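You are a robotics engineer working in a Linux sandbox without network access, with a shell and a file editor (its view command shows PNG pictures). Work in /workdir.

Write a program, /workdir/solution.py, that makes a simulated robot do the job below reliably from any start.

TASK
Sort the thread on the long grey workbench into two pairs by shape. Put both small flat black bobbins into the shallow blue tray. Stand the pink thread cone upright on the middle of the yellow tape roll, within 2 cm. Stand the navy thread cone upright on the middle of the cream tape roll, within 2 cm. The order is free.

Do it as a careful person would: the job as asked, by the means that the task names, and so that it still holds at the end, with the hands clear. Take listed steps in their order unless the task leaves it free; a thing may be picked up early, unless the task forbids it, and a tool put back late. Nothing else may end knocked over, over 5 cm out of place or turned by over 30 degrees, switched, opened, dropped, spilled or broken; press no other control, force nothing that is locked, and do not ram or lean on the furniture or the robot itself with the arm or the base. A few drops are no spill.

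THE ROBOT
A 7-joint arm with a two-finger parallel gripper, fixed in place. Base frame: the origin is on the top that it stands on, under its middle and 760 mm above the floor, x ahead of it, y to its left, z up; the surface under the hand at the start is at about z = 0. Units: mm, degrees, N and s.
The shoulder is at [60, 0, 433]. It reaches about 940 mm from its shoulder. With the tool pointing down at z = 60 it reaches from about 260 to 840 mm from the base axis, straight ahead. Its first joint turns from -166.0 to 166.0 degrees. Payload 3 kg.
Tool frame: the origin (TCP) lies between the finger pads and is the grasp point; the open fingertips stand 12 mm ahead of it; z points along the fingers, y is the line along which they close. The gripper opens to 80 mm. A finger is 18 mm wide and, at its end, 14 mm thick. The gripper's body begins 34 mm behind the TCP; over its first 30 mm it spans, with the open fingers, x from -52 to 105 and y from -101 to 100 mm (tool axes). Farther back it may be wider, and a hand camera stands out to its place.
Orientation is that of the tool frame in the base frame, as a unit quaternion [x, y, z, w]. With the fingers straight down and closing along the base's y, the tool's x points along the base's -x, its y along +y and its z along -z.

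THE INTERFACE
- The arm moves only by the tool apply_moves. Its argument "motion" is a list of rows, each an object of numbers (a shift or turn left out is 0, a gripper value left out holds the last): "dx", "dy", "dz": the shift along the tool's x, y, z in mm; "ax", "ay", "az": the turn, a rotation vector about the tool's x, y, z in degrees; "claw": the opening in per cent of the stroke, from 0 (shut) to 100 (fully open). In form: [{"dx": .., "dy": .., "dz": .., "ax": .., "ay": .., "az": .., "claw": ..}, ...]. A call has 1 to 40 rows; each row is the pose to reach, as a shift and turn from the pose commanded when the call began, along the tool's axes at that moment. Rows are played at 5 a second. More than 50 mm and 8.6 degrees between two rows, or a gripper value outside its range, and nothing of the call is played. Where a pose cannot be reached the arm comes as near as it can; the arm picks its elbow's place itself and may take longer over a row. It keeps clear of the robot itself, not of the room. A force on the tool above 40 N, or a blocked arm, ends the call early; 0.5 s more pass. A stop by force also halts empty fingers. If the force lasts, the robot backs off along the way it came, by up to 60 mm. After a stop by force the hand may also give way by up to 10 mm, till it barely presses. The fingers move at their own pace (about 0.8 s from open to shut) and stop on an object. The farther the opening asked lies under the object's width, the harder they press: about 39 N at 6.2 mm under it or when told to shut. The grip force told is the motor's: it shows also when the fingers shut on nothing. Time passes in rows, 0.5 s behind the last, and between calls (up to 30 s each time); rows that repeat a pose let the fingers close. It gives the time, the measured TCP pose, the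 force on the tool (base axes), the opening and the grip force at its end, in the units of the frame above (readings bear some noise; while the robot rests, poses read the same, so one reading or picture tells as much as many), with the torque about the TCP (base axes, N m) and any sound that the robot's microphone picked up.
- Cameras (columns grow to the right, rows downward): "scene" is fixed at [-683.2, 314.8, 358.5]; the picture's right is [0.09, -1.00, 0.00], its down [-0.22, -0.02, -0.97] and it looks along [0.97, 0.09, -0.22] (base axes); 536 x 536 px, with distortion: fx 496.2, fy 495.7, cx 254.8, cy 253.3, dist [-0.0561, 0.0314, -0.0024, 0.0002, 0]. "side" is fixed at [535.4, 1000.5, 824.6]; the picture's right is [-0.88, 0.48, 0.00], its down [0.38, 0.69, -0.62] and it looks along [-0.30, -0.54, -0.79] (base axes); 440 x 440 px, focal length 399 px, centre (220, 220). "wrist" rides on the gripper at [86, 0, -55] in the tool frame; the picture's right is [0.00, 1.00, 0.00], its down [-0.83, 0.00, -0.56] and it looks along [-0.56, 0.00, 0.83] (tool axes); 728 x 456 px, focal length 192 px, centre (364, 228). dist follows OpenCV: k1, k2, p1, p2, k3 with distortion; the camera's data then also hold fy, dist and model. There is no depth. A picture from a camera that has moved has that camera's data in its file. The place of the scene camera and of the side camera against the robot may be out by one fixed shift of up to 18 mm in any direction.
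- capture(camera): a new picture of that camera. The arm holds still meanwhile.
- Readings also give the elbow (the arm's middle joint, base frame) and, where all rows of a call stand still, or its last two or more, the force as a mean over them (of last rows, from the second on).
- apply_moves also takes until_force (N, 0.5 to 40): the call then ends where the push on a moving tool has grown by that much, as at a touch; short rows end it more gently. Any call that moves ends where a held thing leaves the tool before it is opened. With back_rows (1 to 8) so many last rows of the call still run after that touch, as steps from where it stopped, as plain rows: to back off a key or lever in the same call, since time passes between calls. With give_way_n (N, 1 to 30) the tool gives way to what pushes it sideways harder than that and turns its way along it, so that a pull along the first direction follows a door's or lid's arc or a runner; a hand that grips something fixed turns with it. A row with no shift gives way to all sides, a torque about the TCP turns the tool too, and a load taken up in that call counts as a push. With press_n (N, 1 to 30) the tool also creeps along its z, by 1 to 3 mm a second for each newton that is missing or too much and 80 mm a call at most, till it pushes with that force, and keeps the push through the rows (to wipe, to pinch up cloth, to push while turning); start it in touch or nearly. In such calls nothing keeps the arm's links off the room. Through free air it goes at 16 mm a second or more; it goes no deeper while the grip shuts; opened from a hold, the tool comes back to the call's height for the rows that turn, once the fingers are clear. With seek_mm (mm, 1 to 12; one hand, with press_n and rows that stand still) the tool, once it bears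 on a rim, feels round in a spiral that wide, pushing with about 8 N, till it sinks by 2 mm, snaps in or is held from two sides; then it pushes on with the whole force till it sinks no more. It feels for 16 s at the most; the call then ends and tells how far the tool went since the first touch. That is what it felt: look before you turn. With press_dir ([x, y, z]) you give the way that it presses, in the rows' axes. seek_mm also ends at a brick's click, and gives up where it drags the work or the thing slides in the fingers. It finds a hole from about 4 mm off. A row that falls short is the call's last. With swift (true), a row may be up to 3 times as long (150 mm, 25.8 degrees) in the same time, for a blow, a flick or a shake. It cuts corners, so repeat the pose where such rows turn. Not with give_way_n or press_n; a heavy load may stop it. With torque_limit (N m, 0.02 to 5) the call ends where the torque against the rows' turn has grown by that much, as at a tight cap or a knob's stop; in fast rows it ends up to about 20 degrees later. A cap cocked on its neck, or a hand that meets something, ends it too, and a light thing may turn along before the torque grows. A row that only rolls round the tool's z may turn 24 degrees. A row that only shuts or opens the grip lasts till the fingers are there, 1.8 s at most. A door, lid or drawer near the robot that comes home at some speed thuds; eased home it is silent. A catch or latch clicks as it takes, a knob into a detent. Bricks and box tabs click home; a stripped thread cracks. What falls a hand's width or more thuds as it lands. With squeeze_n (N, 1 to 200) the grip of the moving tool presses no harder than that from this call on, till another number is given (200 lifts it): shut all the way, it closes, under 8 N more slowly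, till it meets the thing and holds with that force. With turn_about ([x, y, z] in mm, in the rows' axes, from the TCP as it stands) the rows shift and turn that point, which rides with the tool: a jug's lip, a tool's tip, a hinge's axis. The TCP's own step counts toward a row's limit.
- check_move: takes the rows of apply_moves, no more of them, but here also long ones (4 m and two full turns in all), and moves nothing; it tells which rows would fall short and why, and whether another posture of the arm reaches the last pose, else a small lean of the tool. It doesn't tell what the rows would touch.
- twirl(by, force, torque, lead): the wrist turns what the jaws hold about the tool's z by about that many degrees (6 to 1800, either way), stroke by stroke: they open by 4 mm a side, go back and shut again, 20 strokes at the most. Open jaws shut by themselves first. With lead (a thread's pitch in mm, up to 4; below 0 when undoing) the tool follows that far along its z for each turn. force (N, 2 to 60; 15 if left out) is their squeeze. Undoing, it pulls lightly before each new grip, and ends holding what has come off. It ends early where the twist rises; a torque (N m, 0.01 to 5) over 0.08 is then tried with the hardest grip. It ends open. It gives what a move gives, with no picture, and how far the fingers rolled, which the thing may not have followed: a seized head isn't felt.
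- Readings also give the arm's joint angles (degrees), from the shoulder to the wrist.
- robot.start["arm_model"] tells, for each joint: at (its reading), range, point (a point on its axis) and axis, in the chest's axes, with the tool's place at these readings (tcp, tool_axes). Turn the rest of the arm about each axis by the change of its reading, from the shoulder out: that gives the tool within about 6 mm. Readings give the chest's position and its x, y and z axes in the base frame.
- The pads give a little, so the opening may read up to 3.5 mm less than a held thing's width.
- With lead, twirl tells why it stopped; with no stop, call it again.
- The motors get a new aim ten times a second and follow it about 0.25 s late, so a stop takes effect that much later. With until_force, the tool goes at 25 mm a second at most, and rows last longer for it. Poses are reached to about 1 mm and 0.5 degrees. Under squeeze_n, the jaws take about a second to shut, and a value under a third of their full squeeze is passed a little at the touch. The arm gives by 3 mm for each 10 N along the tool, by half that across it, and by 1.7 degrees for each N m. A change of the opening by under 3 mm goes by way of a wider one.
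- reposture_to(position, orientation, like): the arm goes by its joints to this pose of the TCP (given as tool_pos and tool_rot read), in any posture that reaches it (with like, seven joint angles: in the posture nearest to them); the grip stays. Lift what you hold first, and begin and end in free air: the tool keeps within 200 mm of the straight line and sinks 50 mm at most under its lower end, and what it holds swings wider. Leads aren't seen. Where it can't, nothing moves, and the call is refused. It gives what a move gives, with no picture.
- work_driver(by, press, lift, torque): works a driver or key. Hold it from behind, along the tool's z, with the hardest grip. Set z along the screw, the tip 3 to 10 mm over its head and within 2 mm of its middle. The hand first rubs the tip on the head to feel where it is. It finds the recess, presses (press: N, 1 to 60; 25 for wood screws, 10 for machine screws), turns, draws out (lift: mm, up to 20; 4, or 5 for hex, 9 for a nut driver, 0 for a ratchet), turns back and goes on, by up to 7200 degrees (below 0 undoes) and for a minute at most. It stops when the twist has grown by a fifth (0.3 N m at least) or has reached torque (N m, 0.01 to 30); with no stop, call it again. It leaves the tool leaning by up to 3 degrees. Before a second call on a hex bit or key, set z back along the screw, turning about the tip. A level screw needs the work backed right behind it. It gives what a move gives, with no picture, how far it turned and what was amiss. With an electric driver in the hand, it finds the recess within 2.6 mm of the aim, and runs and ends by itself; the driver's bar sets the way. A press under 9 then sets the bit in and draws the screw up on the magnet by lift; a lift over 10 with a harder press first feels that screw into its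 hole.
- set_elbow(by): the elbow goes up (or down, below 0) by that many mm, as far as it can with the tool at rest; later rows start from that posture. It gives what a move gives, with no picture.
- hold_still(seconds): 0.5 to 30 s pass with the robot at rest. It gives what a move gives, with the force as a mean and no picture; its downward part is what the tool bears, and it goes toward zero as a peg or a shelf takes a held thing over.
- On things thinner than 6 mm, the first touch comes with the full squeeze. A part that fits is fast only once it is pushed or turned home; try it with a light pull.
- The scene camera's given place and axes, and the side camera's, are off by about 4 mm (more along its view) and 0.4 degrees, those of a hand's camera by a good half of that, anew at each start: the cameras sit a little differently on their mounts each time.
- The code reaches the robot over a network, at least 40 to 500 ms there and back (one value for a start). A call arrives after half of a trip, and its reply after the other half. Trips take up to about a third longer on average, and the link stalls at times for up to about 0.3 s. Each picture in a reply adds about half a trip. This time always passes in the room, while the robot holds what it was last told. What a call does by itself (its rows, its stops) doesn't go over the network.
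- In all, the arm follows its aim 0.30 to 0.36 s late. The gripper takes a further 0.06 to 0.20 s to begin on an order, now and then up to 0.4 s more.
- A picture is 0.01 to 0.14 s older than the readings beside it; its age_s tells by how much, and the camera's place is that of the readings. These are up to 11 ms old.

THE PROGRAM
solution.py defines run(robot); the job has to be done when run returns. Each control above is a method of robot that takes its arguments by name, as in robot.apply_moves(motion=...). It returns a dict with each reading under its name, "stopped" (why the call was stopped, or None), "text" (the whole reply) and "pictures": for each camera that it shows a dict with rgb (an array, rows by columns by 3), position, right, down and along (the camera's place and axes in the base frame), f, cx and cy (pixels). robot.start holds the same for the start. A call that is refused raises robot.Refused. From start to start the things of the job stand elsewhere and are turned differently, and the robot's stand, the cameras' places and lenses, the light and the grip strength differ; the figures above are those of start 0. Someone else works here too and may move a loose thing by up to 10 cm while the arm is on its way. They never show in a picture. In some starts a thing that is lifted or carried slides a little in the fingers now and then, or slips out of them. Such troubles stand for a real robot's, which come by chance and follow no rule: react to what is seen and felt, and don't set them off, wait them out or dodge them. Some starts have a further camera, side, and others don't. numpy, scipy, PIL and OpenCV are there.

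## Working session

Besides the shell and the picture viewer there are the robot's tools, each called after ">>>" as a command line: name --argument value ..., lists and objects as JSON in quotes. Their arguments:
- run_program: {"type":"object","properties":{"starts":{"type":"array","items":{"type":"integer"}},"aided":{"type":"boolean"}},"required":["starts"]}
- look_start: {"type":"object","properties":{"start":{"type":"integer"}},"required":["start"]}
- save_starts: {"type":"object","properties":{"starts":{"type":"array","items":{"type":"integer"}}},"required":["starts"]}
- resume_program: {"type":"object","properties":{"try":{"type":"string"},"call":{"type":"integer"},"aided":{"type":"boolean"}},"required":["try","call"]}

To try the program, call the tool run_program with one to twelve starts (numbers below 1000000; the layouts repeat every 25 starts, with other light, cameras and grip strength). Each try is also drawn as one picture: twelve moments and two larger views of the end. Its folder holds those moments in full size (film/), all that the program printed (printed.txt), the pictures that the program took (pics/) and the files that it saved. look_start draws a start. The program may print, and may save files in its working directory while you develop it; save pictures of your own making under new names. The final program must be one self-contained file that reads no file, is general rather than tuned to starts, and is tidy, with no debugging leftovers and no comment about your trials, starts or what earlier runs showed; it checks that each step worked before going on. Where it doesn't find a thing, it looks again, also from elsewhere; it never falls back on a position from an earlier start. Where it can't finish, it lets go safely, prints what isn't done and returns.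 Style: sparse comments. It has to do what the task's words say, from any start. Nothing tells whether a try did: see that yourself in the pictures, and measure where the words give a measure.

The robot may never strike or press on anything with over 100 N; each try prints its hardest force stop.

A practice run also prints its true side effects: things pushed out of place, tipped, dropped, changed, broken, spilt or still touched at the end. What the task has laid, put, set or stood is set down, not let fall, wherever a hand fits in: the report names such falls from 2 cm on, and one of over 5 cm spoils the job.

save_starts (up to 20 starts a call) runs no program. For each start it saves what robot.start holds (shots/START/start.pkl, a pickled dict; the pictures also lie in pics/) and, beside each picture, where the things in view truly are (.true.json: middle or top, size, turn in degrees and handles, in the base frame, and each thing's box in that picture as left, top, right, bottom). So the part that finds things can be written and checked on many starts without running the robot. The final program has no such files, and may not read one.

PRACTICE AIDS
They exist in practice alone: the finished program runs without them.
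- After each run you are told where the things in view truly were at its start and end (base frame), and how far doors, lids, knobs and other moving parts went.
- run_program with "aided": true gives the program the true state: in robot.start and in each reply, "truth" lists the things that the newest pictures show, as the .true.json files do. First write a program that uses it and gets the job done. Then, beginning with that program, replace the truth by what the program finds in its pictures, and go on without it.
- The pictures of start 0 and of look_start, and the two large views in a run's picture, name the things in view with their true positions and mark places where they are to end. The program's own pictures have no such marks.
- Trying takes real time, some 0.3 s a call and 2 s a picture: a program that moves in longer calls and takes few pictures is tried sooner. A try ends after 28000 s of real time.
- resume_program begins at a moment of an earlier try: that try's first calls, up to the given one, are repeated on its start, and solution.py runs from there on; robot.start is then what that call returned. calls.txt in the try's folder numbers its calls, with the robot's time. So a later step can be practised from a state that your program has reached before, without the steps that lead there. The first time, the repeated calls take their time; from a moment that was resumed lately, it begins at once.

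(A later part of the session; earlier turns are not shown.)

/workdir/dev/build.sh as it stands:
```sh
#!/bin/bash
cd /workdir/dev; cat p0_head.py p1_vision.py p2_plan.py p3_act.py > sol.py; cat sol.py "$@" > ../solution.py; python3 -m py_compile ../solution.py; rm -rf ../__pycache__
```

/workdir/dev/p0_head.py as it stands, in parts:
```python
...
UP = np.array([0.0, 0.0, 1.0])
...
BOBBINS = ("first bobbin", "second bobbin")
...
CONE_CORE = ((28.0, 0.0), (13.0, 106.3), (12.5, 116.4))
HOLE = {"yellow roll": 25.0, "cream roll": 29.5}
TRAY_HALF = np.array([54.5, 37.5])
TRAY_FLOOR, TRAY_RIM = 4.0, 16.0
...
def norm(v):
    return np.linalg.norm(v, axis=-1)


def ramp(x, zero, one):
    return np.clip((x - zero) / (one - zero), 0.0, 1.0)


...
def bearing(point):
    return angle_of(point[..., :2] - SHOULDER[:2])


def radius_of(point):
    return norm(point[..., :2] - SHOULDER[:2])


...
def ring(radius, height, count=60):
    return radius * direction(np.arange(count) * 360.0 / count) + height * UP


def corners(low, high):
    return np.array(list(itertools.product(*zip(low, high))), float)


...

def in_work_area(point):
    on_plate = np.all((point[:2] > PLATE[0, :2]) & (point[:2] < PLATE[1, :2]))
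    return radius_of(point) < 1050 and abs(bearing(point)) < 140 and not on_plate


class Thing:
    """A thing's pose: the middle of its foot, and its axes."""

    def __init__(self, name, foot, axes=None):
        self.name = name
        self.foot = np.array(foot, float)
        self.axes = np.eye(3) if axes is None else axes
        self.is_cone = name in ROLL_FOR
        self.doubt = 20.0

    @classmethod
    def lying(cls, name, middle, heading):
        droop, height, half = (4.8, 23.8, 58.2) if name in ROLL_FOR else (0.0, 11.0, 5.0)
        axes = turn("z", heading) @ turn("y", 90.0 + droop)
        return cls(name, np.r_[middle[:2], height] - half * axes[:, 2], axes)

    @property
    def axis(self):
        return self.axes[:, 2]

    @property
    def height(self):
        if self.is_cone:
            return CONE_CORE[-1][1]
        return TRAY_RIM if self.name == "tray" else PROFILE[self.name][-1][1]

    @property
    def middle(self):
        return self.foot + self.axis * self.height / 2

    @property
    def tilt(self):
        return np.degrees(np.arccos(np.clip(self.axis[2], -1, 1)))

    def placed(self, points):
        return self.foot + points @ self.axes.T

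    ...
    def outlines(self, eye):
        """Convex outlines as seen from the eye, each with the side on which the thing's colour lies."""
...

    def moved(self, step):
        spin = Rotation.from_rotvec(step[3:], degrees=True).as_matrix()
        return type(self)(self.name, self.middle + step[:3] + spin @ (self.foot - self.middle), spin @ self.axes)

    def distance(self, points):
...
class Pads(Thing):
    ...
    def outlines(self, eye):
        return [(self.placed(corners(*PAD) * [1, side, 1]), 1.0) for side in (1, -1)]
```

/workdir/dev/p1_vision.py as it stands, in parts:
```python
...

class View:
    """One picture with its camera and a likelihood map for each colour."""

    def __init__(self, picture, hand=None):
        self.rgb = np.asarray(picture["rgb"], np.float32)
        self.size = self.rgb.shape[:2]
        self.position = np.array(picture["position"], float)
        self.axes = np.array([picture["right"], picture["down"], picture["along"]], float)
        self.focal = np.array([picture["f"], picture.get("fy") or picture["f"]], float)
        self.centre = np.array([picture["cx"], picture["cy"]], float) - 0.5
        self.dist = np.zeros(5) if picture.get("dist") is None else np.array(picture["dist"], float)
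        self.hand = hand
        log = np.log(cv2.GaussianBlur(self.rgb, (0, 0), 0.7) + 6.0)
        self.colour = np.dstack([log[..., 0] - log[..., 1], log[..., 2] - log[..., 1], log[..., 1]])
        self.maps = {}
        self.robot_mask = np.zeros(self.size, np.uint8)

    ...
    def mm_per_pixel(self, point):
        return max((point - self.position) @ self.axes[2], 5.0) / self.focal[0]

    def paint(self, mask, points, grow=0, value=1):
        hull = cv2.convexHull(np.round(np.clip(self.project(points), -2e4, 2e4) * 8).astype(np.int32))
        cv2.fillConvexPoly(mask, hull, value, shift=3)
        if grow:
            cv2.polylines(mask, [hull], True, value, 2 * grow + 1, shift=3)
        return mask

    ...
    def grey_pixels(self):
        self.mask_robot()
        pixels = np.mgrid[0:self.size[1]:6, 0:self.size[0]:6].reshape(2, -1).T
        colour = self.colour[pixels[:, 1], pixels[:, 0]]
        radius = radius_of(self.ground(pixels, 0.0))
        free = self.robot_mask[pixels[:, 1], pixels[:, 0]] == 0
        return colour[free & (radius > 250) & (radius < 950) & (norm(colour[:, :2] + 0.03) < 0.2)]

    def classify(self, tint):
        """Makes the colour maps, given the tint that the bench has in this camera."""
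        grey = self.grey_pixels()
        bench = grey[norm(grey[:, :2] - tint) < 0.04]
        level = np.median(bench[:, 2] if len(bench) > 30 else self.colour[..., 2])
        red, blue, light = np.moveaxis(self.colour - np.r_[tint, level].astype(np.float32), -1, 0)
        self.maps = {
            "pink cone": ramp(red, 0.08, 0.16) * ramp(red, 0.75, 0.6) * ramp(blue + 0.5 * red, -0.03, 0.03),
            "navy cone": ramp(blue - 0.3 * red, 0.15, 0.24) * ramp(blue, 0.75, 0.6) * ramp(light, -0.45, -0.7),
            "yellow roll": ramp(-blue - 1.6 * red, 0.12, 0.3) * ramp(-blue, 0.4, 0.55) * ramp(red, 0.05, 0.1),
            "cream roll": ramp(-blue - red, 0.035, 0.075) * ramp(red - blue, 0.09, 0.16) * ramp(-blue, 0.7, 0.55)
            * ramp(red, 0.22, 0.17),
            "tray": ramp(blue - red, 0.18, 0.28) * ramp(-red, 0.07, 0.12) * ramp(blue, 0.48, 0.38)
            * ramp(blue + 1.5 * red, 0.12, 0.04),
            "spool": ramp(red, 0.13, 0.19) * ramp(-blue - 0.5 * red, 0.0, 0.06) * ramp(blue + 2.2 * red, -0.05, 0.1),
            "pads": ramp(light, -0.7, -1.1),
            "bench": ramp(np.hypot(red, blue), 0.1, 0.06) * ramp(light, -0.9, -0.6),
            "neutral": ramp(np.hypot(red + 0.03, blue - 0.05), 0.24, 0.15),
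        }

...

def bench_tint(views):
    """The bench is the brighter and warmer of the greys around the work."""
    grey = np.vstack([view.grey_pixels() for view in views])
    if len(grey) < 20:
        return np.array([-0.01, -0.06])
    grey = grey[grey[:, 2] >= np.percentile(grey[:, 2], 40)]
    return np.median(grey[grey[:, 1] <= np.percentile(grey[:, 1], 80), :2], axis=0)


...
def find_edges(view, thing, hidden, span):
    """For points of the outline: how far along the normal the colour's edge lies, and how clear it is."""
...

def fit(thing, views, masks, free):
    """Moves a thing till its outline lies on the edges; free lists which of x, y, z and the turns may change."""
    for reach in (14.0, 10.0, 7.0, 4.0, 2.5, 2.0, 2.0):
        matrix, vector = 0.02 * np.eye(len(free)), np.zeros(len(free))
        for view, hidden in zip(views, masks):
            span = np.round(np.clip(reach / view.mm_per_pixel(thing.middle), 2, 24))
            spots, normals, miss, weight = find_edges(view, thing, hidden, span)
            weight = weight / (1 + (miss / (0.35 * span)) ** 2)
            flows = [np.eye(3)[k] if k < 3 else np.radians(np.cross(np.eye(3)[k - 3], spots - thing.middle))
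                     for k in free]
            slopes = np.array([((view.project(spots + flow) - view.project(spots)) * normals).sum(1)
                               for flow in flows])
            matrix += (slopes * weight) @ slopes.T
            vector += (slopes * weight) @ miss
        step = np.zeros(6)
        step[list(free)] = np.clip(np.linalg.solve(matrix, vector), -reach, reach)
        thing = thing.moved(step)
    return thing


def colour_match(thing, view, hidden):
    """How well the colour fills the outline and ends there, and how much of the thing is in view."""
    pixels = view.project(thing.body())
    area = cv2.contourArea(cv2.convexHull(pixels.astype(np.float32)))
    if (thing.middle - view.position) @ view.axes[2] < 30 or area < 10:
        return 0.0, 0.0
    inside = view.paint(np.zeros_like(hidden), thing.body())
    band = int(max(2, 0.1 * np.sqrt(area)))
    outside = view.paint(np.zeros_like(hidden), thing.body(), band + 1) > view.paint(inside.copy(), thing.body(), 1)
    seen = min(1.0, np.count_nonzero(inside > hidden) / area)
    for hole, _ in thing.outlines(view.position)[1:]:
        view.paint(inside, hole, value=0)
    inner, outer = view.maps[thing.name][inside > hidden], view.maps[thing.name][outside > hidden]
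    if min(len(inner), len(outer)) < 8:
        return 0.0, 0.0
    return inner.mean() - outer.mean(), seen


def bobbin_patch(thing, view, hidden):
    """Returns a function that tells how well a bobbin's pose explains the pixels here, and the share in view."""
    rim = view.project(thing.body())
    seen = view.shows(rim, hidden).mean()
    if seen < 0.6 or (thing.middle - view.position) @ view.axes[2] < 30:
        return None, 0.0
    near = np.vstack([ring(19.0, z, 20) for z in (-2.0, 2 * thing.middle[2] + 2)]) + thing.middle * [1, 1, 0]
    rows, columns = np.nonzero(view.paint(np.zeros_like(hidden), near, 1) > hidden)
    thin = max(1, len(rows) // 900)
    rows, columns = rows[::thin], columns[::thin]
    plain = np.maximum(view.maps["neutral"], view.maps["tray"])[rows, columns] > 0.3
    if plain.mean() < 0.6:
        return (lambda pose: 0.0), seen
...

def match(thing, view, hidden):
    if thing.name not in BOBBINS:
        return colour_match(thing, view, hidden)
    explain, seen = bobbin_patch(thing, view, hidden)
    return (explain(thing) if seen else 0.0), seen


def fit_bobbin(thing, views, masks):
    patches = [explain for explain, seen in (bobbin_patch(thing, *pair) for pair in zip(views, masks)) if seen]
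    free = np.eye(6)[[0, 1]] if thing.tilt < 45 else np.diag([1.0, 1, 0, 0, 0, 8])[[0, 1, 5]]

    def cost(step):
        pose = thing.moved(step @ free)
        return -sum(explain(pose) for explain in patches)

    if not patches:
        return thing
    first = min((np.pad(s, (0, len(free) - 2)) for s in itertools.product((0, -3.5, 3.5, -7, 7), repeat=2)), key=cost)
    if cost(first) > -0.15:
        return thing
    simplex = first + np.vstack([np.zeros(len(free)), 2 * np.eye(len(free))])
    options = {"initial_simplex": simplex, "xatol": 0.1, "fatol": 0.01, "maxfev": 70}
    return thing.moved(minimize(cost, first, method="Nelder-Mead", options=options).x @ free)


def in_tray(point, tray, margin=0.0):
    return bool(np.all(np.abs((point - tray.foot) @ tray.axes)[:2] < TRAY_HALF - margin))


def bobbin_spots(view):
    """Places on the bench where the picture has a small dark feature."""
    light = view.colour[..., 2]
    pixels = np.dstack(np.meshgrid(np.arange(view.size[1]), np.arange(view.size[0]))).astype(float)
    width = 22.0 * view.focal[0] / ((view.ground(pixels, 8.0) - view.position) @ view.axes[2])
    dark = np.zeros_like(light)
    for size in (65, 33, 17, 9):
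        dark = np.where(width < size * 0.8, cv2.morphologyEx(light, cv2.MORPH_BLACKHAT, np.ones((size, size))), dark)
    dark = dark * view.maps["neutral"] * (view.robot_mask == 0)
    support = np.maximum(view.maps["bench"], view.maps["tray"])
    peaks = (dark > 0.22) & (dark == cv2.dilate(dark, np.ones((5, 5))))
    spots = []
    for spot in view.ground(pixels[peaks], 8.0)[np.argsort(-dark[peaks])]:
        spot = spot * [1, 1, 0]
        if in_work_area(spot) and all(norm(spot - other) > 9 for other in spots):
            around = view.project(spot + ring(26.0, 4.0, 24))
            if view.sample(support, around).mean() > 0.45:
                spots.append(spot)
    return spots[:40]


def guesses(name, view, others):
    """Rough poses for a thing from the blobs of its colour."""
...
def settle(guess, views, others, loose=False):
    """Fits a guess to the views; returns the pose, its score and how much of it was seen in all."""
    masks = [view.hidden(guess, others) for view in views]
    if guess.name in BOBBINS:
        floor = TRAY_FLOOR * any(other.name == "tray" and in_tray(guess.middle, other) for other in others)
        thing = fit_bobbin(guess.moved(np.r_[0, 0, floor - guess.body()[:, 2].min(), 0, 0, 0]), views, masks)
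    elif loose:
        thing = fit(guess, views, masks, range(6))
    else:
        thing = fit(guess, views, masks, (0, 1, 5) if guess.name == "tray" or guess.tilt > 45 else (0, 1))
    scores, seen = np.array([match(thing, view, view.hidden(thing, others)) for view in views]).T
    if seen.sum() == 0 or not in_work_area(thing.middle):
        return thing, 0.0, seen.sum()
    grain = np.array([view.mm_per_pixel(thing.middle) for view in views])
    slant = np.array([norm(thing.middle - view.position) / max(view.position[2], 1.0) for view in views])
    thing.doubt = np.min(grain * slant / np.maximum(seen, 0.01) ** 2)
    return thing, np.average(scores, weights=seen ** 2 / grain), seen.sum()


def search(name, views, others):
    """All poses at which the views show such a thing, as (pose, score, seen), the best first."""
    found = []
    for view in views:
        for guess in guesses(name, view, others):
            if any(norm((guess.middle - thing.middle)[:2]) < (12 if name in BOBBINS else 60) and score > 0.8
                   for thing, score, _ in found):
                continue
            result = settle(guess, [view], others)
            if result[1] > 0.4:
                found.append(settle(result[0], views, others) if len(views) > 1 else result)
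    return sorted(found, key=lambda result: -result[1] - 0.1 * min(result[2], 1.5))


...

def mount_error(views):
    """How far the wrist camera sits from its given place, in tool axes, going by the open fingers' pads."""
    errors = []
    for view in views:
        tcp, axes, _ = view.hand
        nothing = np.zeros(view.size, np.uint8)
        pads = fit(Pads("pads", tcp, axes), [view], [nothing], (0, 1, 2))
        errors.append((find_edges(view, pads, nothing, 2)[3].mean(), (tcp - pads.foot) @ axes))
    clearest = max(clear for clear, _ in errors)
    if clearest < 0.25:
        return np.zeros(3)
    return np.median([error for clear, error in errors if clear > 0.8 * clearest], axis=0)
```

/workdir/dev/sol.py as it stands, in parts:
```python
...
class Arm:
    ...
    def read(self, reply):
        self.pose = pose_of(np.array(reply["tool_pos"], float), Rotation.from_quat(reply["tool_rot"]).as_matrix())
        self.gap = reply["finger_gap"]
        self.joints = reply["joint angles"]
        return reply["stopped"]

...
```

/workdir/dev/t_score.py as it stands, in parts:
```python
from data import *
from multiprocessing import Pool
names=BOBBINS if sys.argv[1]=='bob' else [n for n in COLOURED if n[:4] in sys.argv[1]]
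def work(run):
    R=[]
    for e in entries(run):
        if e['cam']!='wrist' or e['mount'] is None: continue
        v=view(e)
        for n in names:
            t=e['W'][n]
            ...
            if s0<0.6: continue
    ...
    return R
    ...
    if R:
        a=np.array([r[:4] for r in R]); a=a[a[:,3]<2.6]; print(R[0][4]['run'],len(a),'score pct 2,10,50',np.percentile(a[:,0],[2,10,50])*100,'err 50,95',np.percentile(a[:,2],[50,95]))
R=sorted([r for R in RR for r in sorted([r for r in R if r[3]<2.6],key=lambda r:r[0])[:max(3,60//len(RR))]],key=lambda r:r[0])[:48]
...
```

View /workdir/pics/z.png

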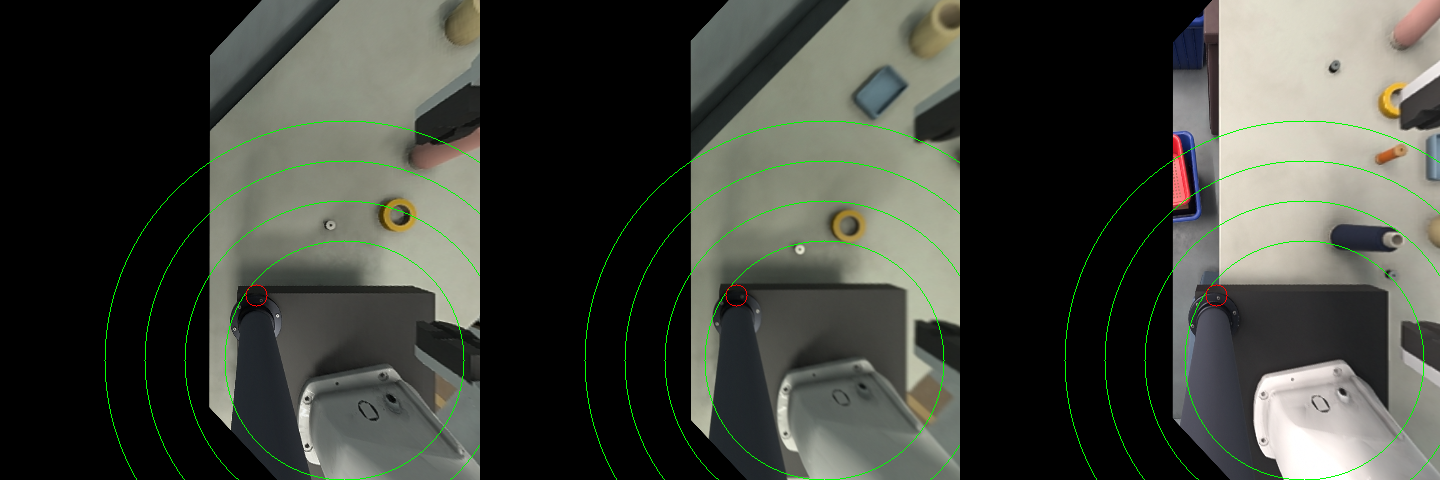

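```bash
cd /workdir/dev && cat > ed.py <<'E'
class Ed:
    def __init__(s,f): s.f=f; s.s=open(f).read()
    def rep(s,a,b):
        assert s.s.count(a)==1,(s.s.count(a),a); s.s=s.s.replace(a,b); return s
    def span(s,a,b,new):
        assert s.s.count(a)==1,(s.s.count(a),a); i=s.s.index(a); j=len(s.s) if b is None else s.s.index(b,i+1); s.s=s.s[:i]+new+s.s[j:]; return s
    def __enter__(s): return s
    def __exit__(s,t,*a):
        if t is None: open(s.f,'w').write(s.s)
E
python3 - <<'E'
from ed import Ed
with Ed('p0_head.py') as e:
    e.rep('HOLE = {"yellow roll": 25.0,','HOLE = {"yellow roll": 26.5,')
    e.span('def in_work_area','class Thing','''def in_work_area(point):
    return 130 < radius_of(point) < 1050 and abs(bearing(point)) < 140


''')
    e.rep('''    def moved(self, step):
        spin = Rotation.from_rotvec(step[3:], degrees=True).as_matrix()
        return type(self)(self.name, self.middle + step[:3] + spin @ (self.foot - self.middle), spin @ self.axes)
''','''    def moved(self, shift, spin=(0.0, 0.0, 0.0), about=None):
        about = self.middle if about is None else about
        spin = Rotation.from_rotvec(spin, degrees=True).as_matrix()
        return type(self)(self.name, about + shift + spin @ (self.foot - about), spin @ self.axes)
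''')
    e.rep('''    @property
    def tilt(self):''','''    @property
    def bottom(self):
        return self.body(whole=True)[:, 2].min()

    @property
    def top(self):
        return self.body(whole=True)[:, 2].max()

    @property
    def tilt(self):''')
with Ed('p1_vision.py') as e:
    e.rep('''class View:''','''def log_colour(rgb):
    """Redness, blueness and lightness."""
    log = np.log(rgb + 6.0)
    return log[..., 0] - log[..., 1], log[..., 2] - log[..., 1], log[..., 1]


class View:''')
    e.span('        log = np.log(cv2.Gauss','        self.maps = {}','''        self.soft = cv2.GaussianBlur(self.rgb, (0, 0), 0.7)
''')
    e.rep('colour = self.colour[pixels[:, 1], pixels[:, 0]]','colour = np.stack(log_colour(self.soft[pixels[:, 1], pixels[:, 0]]), 1)')
    e.span('        level = np.median(bench','def bench_tint','''        balanced = self.soft / np.exp([tint[0], 0.0, tint[1]], dtype=np.float32)
        red, blue, light = log_colour(balanced)
        light = light - np.median(bench[:, 2] if len(bench) > 30 else light)
        self.maps = {
            "pink cone": ramp(red, 0.08, 0.16) * ramp(red, 0.5, 0.4) * ramp(np.abs(blue), 0.15, 0.09),
            "navy cone": ramp(blue + 1.2 * red, 0.02, 0.07) * ramp(blue, 0.06, 0.12) * ramp(blue, 0.6, 0.48)
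            * ramp(light, -0.4, -0.65),
            "yellow roll": ramp(-blue - 1.6 * red, 0.03, 0.12) * ramp(-blue, 0.25, 0.33) * ramp(red, 0.08, 0.13)
            * ramp(red, 0.45, 0.35),
            "cream roll": ramp(-blue - red, 0.035, 0.075) * ramp(red - blue, 0.11, 0.19) * ramp(-blue, 0.42, 0.32)
            * ramp(red, 0.19, 0.15),
            "tray": ramp(blue - red, 0.16, 0.26) * ramp(-red, 0.07, 0.12) * ramp(blue, 0.42, 0.32)
            * ramp(blue + 1.5 * red, 0.06, 0.0),
            "spool": ramp(red, 0.13, 0.19) * ramp(-blue - 0.5 * red, 0.0, 0.06) * ramp(blue + 2.2 * red, -0.05, 0.1),
            "pads": ramp(light, -0.7, -1.1),
            "bench": ramp(np.hypot(red, blue), 0.11, 0.07) * ramp(light, -1.5, -1.2),
            "neutral": ramp(np.hypot(red + 0.03, blue - 0.05), 0.24, 0.15),
            "light": light,
            "blueness": balanced[..., 2] - balanced[..., 0],
        }

    def area_of(self, points, grow=0):
        return self.paint(np.zeros(self.size, np.uint8), points, grow)

    def hidden(self, thing, others):
        """The pixels in which the robot or a nearer thing may cover this thing; round a bobbin, also clutter."""
        mask = self.robot_mask.copy()
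        own = self.area_of(thing.body(), 1)
        for other in others:
            if (other.middle - self.position) @ self.axes[2] < 0:
                continue
            apart = norm((other.middle - thing.middle)[:2])
            cover = self.area_of(other.body(whole=True), 2)
            if other.name == "tray" or other.name in BOBBINS:
                in_front = other.name in BOBBINS and thing.name == "tray"
            elif apart < 30:
                in_front = other.middle[2] > thing.middle[2]
            else:
                in_front = (other.foot[2] > thing.height
                            or norm((other.middle - self.position)[:2]) < norm((thing.middle - self.position)[:2]))
            if other.name in HOLE:
                self.paint(cover, other.outlines(self.position)[1][0], value=0)
            elif other.name == "tray" and thing.name in BOBBINS and in_tray(thing.middle, other):
                floor, mouth = (self.area_of(other.placed(corners(np.r_[wall - TRAY_HALF, z], np.r_[TRAY_HALF - wall, z])))
                                for wall, z in ((7.0, TRAY_FLOOR), (4.0, TRAY_RIM)))
                mask |= 1 - mouth
                cover = 1 - floor
            if in_front:
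                mask |= cover
            elif thing.name in BOBBINS and (apart > 15 or other.name == "tray"):
                mask |= cover > own
        return mask


''')
    e.rep('''def fit(thing, views, masks, free):''','''def edge_match(thing, view, hidden, span=2):
    _, _, miss, clear = find_edges(view, thing, hidden, span)
    return np.mean(clear * np.exp(-2 * (miss / span) ** 2))


def fit(thing, views, masks, free, reaches=(14.0, 10.0, 7.0, 4.0, 2.5, 2.0, 2.0)):''')
    e.rep('    for reach in (14.0, 10.0, 7.0, 4.0, 2.5, 2.0, 2.0):','    for reach in reaches:')
    e.rep('''        step[list(free)] = np.clip(np.linalg.solve(matrix, vector), -reach, reach)
        thing = thing.moved(step)
    return thing
''','''        step[list(free)] = np.linalg.solve(matrix, vector)
        step *= reach / max(norm(step), reach)
        thing = thing.moved(step[:3], step[3:])
    return thing


def fit_in_hand(cone, view):
    """Fits a cone between the fingers, which may have slid or swung since it was last seen."""
    tcp, axes, _ = view.hand
    mask, reaches = view.robot_mask, (4.0, 3.0, 2.0, 2.0, 1.5)
    starts = [cone.moved(-slide * UP).moved(0.0, swing * axes[:, 1], tcp)
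              for slide in (0, -4, 4, 8, 12, 16, 21, 26) for swing in (0, -5, 5, -11, 11, -18, 18)]
    starts = [cone] + sorted(starts[1:], key=lambda start: -edge_match(start, view, mask, 8))[:3]
    fits = [fit(start, [view], [mask], range(6), reaches) for start in starts]
    best = max(fits, key=lambda pose: edge_match(pose, view, mask) - 0.002 * norm(pose.foot - cone.foot))
    if abs(best.foot[2] - cone.foot[2]) < 3.5 and best.tilt < 15:
        # Unless the cone has slid, its known height beats one camera's sense of depth.
        best = fit(best.moved((cone.foot[2] - best.foot[2]) * UP), [view], [mask], (0, 1, 3, 4), reaches)
    return best
''')
    e.rep('''    inside = view.paint(np.zeros_like(hidden), thing.body())
    band = int(max(2, 0.1 * np.sqrt(area)))
    outside = view.paint(np.zeros_like(hidden), thing.body(), band + 1) > view.paint(inside.copy(), thing.body(), 1)
''','''    inside = view.area_of(thing.body())
    outside = view.area_of(thing.body(), int(max(3, 1 + 0.1 * np.sqrt(area)))) > view.area_of(thing.body(), 1)
''')
    e.span('    if seen < 0.6 or (thing.middle','def match','''    if seen < 0.45 or (thing.middle - view.position) @ view.axes[2] < 30:
        return None, 0.0
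    near = np.vstack([ring(18.0, z, 20) for z in (-7.0, 7.0)])
    rows, columns = np.nonzero(view.area_of(thing.middle + near @ thing.axes.T, 1) > hidden)
    thin = max(1, len(rows) // 900)
    rows, columns = rows[::thin], columns[::thin]
    plain = np.maximum(view.maps["neutral"], view.maps["tray"])[rows, columns] > 0.3
    if plain.sum() < max(20, 0.6 * len(plain)):
        return (lambda pose: 0.0), seen
    rows, columns = rows[plain], columns[plain]
    pixels = np.c_[columns, rows].astype(float)
    rays = view.rays(pixels)
    values = np.c_[view.rgb[rows, columns].mean(1), 1.5 * view.maps["blueness"][rows, columns]]
    mean = values[:, 0].mean()
    values = values - values.mean(0)
    backdrop = np.c_[np.ones(len(values)), (pixels - pixels.mean(0)) / pixels.std(0).mean()]
    spread = np.var(values - backdrop @ np.linalg.lstsq(backdrop, values, rcond=None)[0], axis=0).sum()
    grain = (0.025 * mean) ** 2 + 0.5
    soft = 0.5 * view.mm_per_pixel(thing.middle)

    def explain(pose):
        eye, sight = (view.position - pose.foot) @ pose.axes, rays @ pose.axes
        sight = sight[:, :2] / np.where(np.abs(sight[:, 2:]) < 1e-4, 1e-4, sight[:, 2:])
        near_face, far_face = (eye[:2] + sight * (z - eye[2]) for z in ((10, 0) if eye[2] > 5 else (0, 10)))
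        across = far_face - near_face
        share = np.clip(-(near_face * across).sum(1) / ((across ** 2).sum(1) + 1e-9), 0, 1)
        off_face, off_body, off_back = norm(near_face), norm(near_face + share[:, None] * across), norm(far_face)
        body, face, hole, through = (0.5 + 0.5 * np.tanh(inside / (2 * soft))
                                     for inside in (11 - off_body, 11 - off_face, 3 - off_face, 3 - off_back))
        shade = np.exp(-np.maximum(off_back - 11, 0) / 6) * (1 - body)
        glare = (face - hole)[:, None] * near_face / 11
        basis = np.c_[body - face + hole, face - hole, backdrop * (1 - body)[:, None], shade, glare, hole * through]
        stiffness = np.diag([1e-3] * 6 + [10.0] * 3)
        levels = np.linalg.solve(basis.T @ basis + stiffness, basis.T @ values)
        left = np.mean((values - basis @ levels) ** 2, axis=0).sum()
        dark, flange, around = levels[:3, 0] + mean
        return (1 - (left + grain) / (spread + grain)) * ramp(dark / max(flange, around, 1.0), 0.85, 0.55)

    return explain, seen


''')
    e.rep('''    def cost(step):
        pose = thing.moved(step @ free)
        return''','''    def posed(step):
        return thing.moved(*np.split(step @ free, 2))

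    def cost(step):
        pose = posed(step)
        return''')
    e.rep('thing.moved(minimize(cost, first, method="Nelder-Mead", options=options).x @ free)','posed(minimize(cost, first, method="Nelder-Mead", options=options).x)')
    e.rep('light = view.colour[..., 2]','light = view.maps["light"]')
    e.rep("guess.moved(np.r_[0, 0, floor - guess.body()[:, 2].min(), 0, 0, 0])","guess.moved((floor - guess.bottom) * UP)")
    e.rep("thing = fit(guess, views, masks, range(6))","thing = fit(guess, views, masks, range(6), (7.0, 5.0, 4.0, 2.5, 2.0, 2.0))")
    e.span('def search(','def mount_error','''def search(name, views, others, found):
    """Adds the poses at which the views show such a thing to a list of (pose, score, seen)."""
    for view in views:
        for guess in guesses(name, view, others):
            taken = [thing for thing, score, _ in found if score > 0.85]
            taken += [other for other in others if other.name in BOBBINS and name in BOBBINS]
            if any(norm((guess.middle - thing.middle)[:2]) < (13 if name in BOBBINS else 60) for thing in taken):
                continue
            results = [settle(guess, [view], others)]
            if name in BOBBINS and len(views) > 1 and 0.3 < results[0][1] < 0.7:
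                results += [settle(Thing.lying(name, results[0][0].middle, heading), [view], others)
                            for heading in (0, 60, 120)]
            for thing, score, seen in results:
                if score > (0.4 if thing.tilt < 45 else 0.6):
                    found.append(settle(thing, views, others) if len(views) > 1 else (thing, score, seen))


def locate(name, views, others, old=None):
    """The most likely pose of a thing: the old one itself if that place is out of sight, None if it is empty."""
    def stayed(thing):
        return old is not None and norm(thing.middle - old.middle) < 6

    def rank(result):
        thing, score, seen = result
        return score + 0.1 * min(seen, 1.5) + 0.15 * (stayed(thing) and not thing.is_cone) - 0.05 * (thing.tilt > 45)

    found = [] if old is None else [settle(old, views, others)]
    if not any(score > 0.75 and seen > 0.1 for _, score, seen in found):
        search(name, views, others, found)
    solid = [other for other in others if other.name not in HOLE and other.name != "tray"]
    for thing, score, seen in sorted(found, key=rank, reverse=True)[:6]:
        if thing.is_cone and len(views) > 1 and seen > 1.5:
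            free, free_score, _ = settle(thing, views, others, loose=True)
            if free_score > score and (norm(free.axis - thing.axis) > 0.06 or abs(free.foot[2] - thing.foot[2]) > 5):
                thing, score = free, free_score * (-5 < free.foot[2] < 80)
        if name in BOBBINS and any(other.distance(thing.middle) < 6 for other in solid):
            continue
        if stayed(thing):
            convincing = score > 0.45 and seen > 0.1
        elif len(views) == 1 and old is not None:
            convincing = score > 0.68 and seen > 0.1 + min(0.3, norm(thing.middle - old.middle) / 100)
            convincing &= norm(thing.middle - old.middle) < 150
        else:
            convincing = score > (0.68 if seen > 1.2 else 0.75) and seen > 0.6
        if convincing:
            return thing
    if old is None:
        return None
    seen = max(match(old, view, view.hidden(old, others))[1] for view in views)
    return old if seen < (0.8 if name in BOBBINS else 0.3) else None


''')
E
./build.sh harness.py; export OMP_NUM_THREADS=1; for n in navy yell bob; do python3 t_score.py $n '009*' '011*' | awk '{printf "%s ",$0; if(NR%2==0)print ""}' | sed 's/score pct 2,10,50//g; s/err 50,95//g'; echo; done
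```

```text
009_start13 22  [87.4 88.3 90.9]  [2.5 6. ] 009_start17 64  [75.6 76.9 83.6]  [1.6 2.3] 
009_start4 6  [82.8 83.2 86.5]  [1.  1.2] 009_start5 31  [78.5 83.6 88.6]  [0.8 2.6] 
009_start9 32  [62.7 64.5 79.1]  [1.5 3.1] 011_start1 1  [84.8 84.8 84.8]  [2.1 2.1] 
011_start10 2  [80.7 81.1 83.2]  [3.3 3.5] 011_start11 2  [69.2 69.6 71.8]  [1.  1.2] 
011_start12 2  [81.  81.  81.4]  [1.6 1.7] 011_start14 4  [78.6 78.9 80. ]  [2.  2.5] 
011_start15 3  [81.  81.  81.3]  [1.2 2.7] 011_start2 3  [74.1 75.6 83.2]  [1.4 2.6] 
011_start3 3  [82.7 82.9 84.2]  [1.5 3.4] 011_start6 2  [71.6 72.2 75.3]  [1.1 1.1] 
011_start7 2  [61.9 63.6 71.8]  [0.3 0.4] 011_start8 3  [81.7 82.1 83.9]  [1.5 1.8] 

009_start13 22  [91.7 93.1 96.3]  [2.6 6.2] 009_start17 47  [78.2 84.1 95.4]  [1.7 2.3] 
009_start4 5  [97.5 97.9 98.5]  [0.9 1. ] 009_start5 11  [93.3 93.5 97.4]  [1.3 2. ] 
009_start9 40  [50.5 85.9 92.6]  [1.1 3.8] 011_start1 4  [96.  96.1 97.7]  [1.6 2. ] 
011_start10 2  [91.7 91.8 92.3]  [3.1 3.3] 011_start11 2  [95.1 95.3 96.3]  [1.2 1.2] 
011_start12 4  [94.4 94.5 95.2]  [1.  1.4] 011_start14 2  [95.7 96.  97.2]  [2.  2.2] 
011_start15 3  [94.7 94.8 94.9]  [1.6 1.9] 011_start2 2  [96.7 96.9 98.1]  [1.3 2.1] 
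011_start3 2  [95.  95.1 95.3]  [1.4 1.4] 011_start6 2  [96.7 96.8 97.5]  [0.9 1.1] 
011_start7 3  [96.  96.2 97.4]  [0.2 0.9] 011_start8 3  [90.2 90.6 92.3]  [2.4 2.9] 

009_start13 84  [63.  67.6 77.2]  [2.4 5.2] 009_start17 107  [77.9 81.9 87.8]  [1.7 2.9] 
009_start4 18  [75.5 76.8 86.2]  [1.1 2.5] 009_start5 65  [79.8 82.  88.3]  [1.5 3.3] 
009_start9 84  [52.  69.5 83. ]  [1.6 2.7] 011_start1 6  [84.  84.2 85.6]  [1.6 2.6] 
011_start10 7  [73.4 75.3 80.2]  [2.1 4.8] 011_start11 7  [75.7 76.4 79.5]  [1.4 2.5] 
011_start12 6  [77.4 78.  83.8]  [1.3 2.2] 011_start14 5  [75.9 80.3 91.1]  [2.8 3.9] 
011_start15 6  [77.8 79.  91.2]  [2.1 2.6] 011_start2 4  [72.3 75.7 88.5]  [2. 3.] 
011_start3 6  [79.  81.7 88.2]  [1.3 1.8] 011_start6 5  [80.3 82.1 86.4]  [2.4 2.4] 
011_start7 5  [75.5 79.6 87.4]  [0.9 1.2] 011_start8 7  [73.6 76.9 85.3]  [1.4 2. ] 
```

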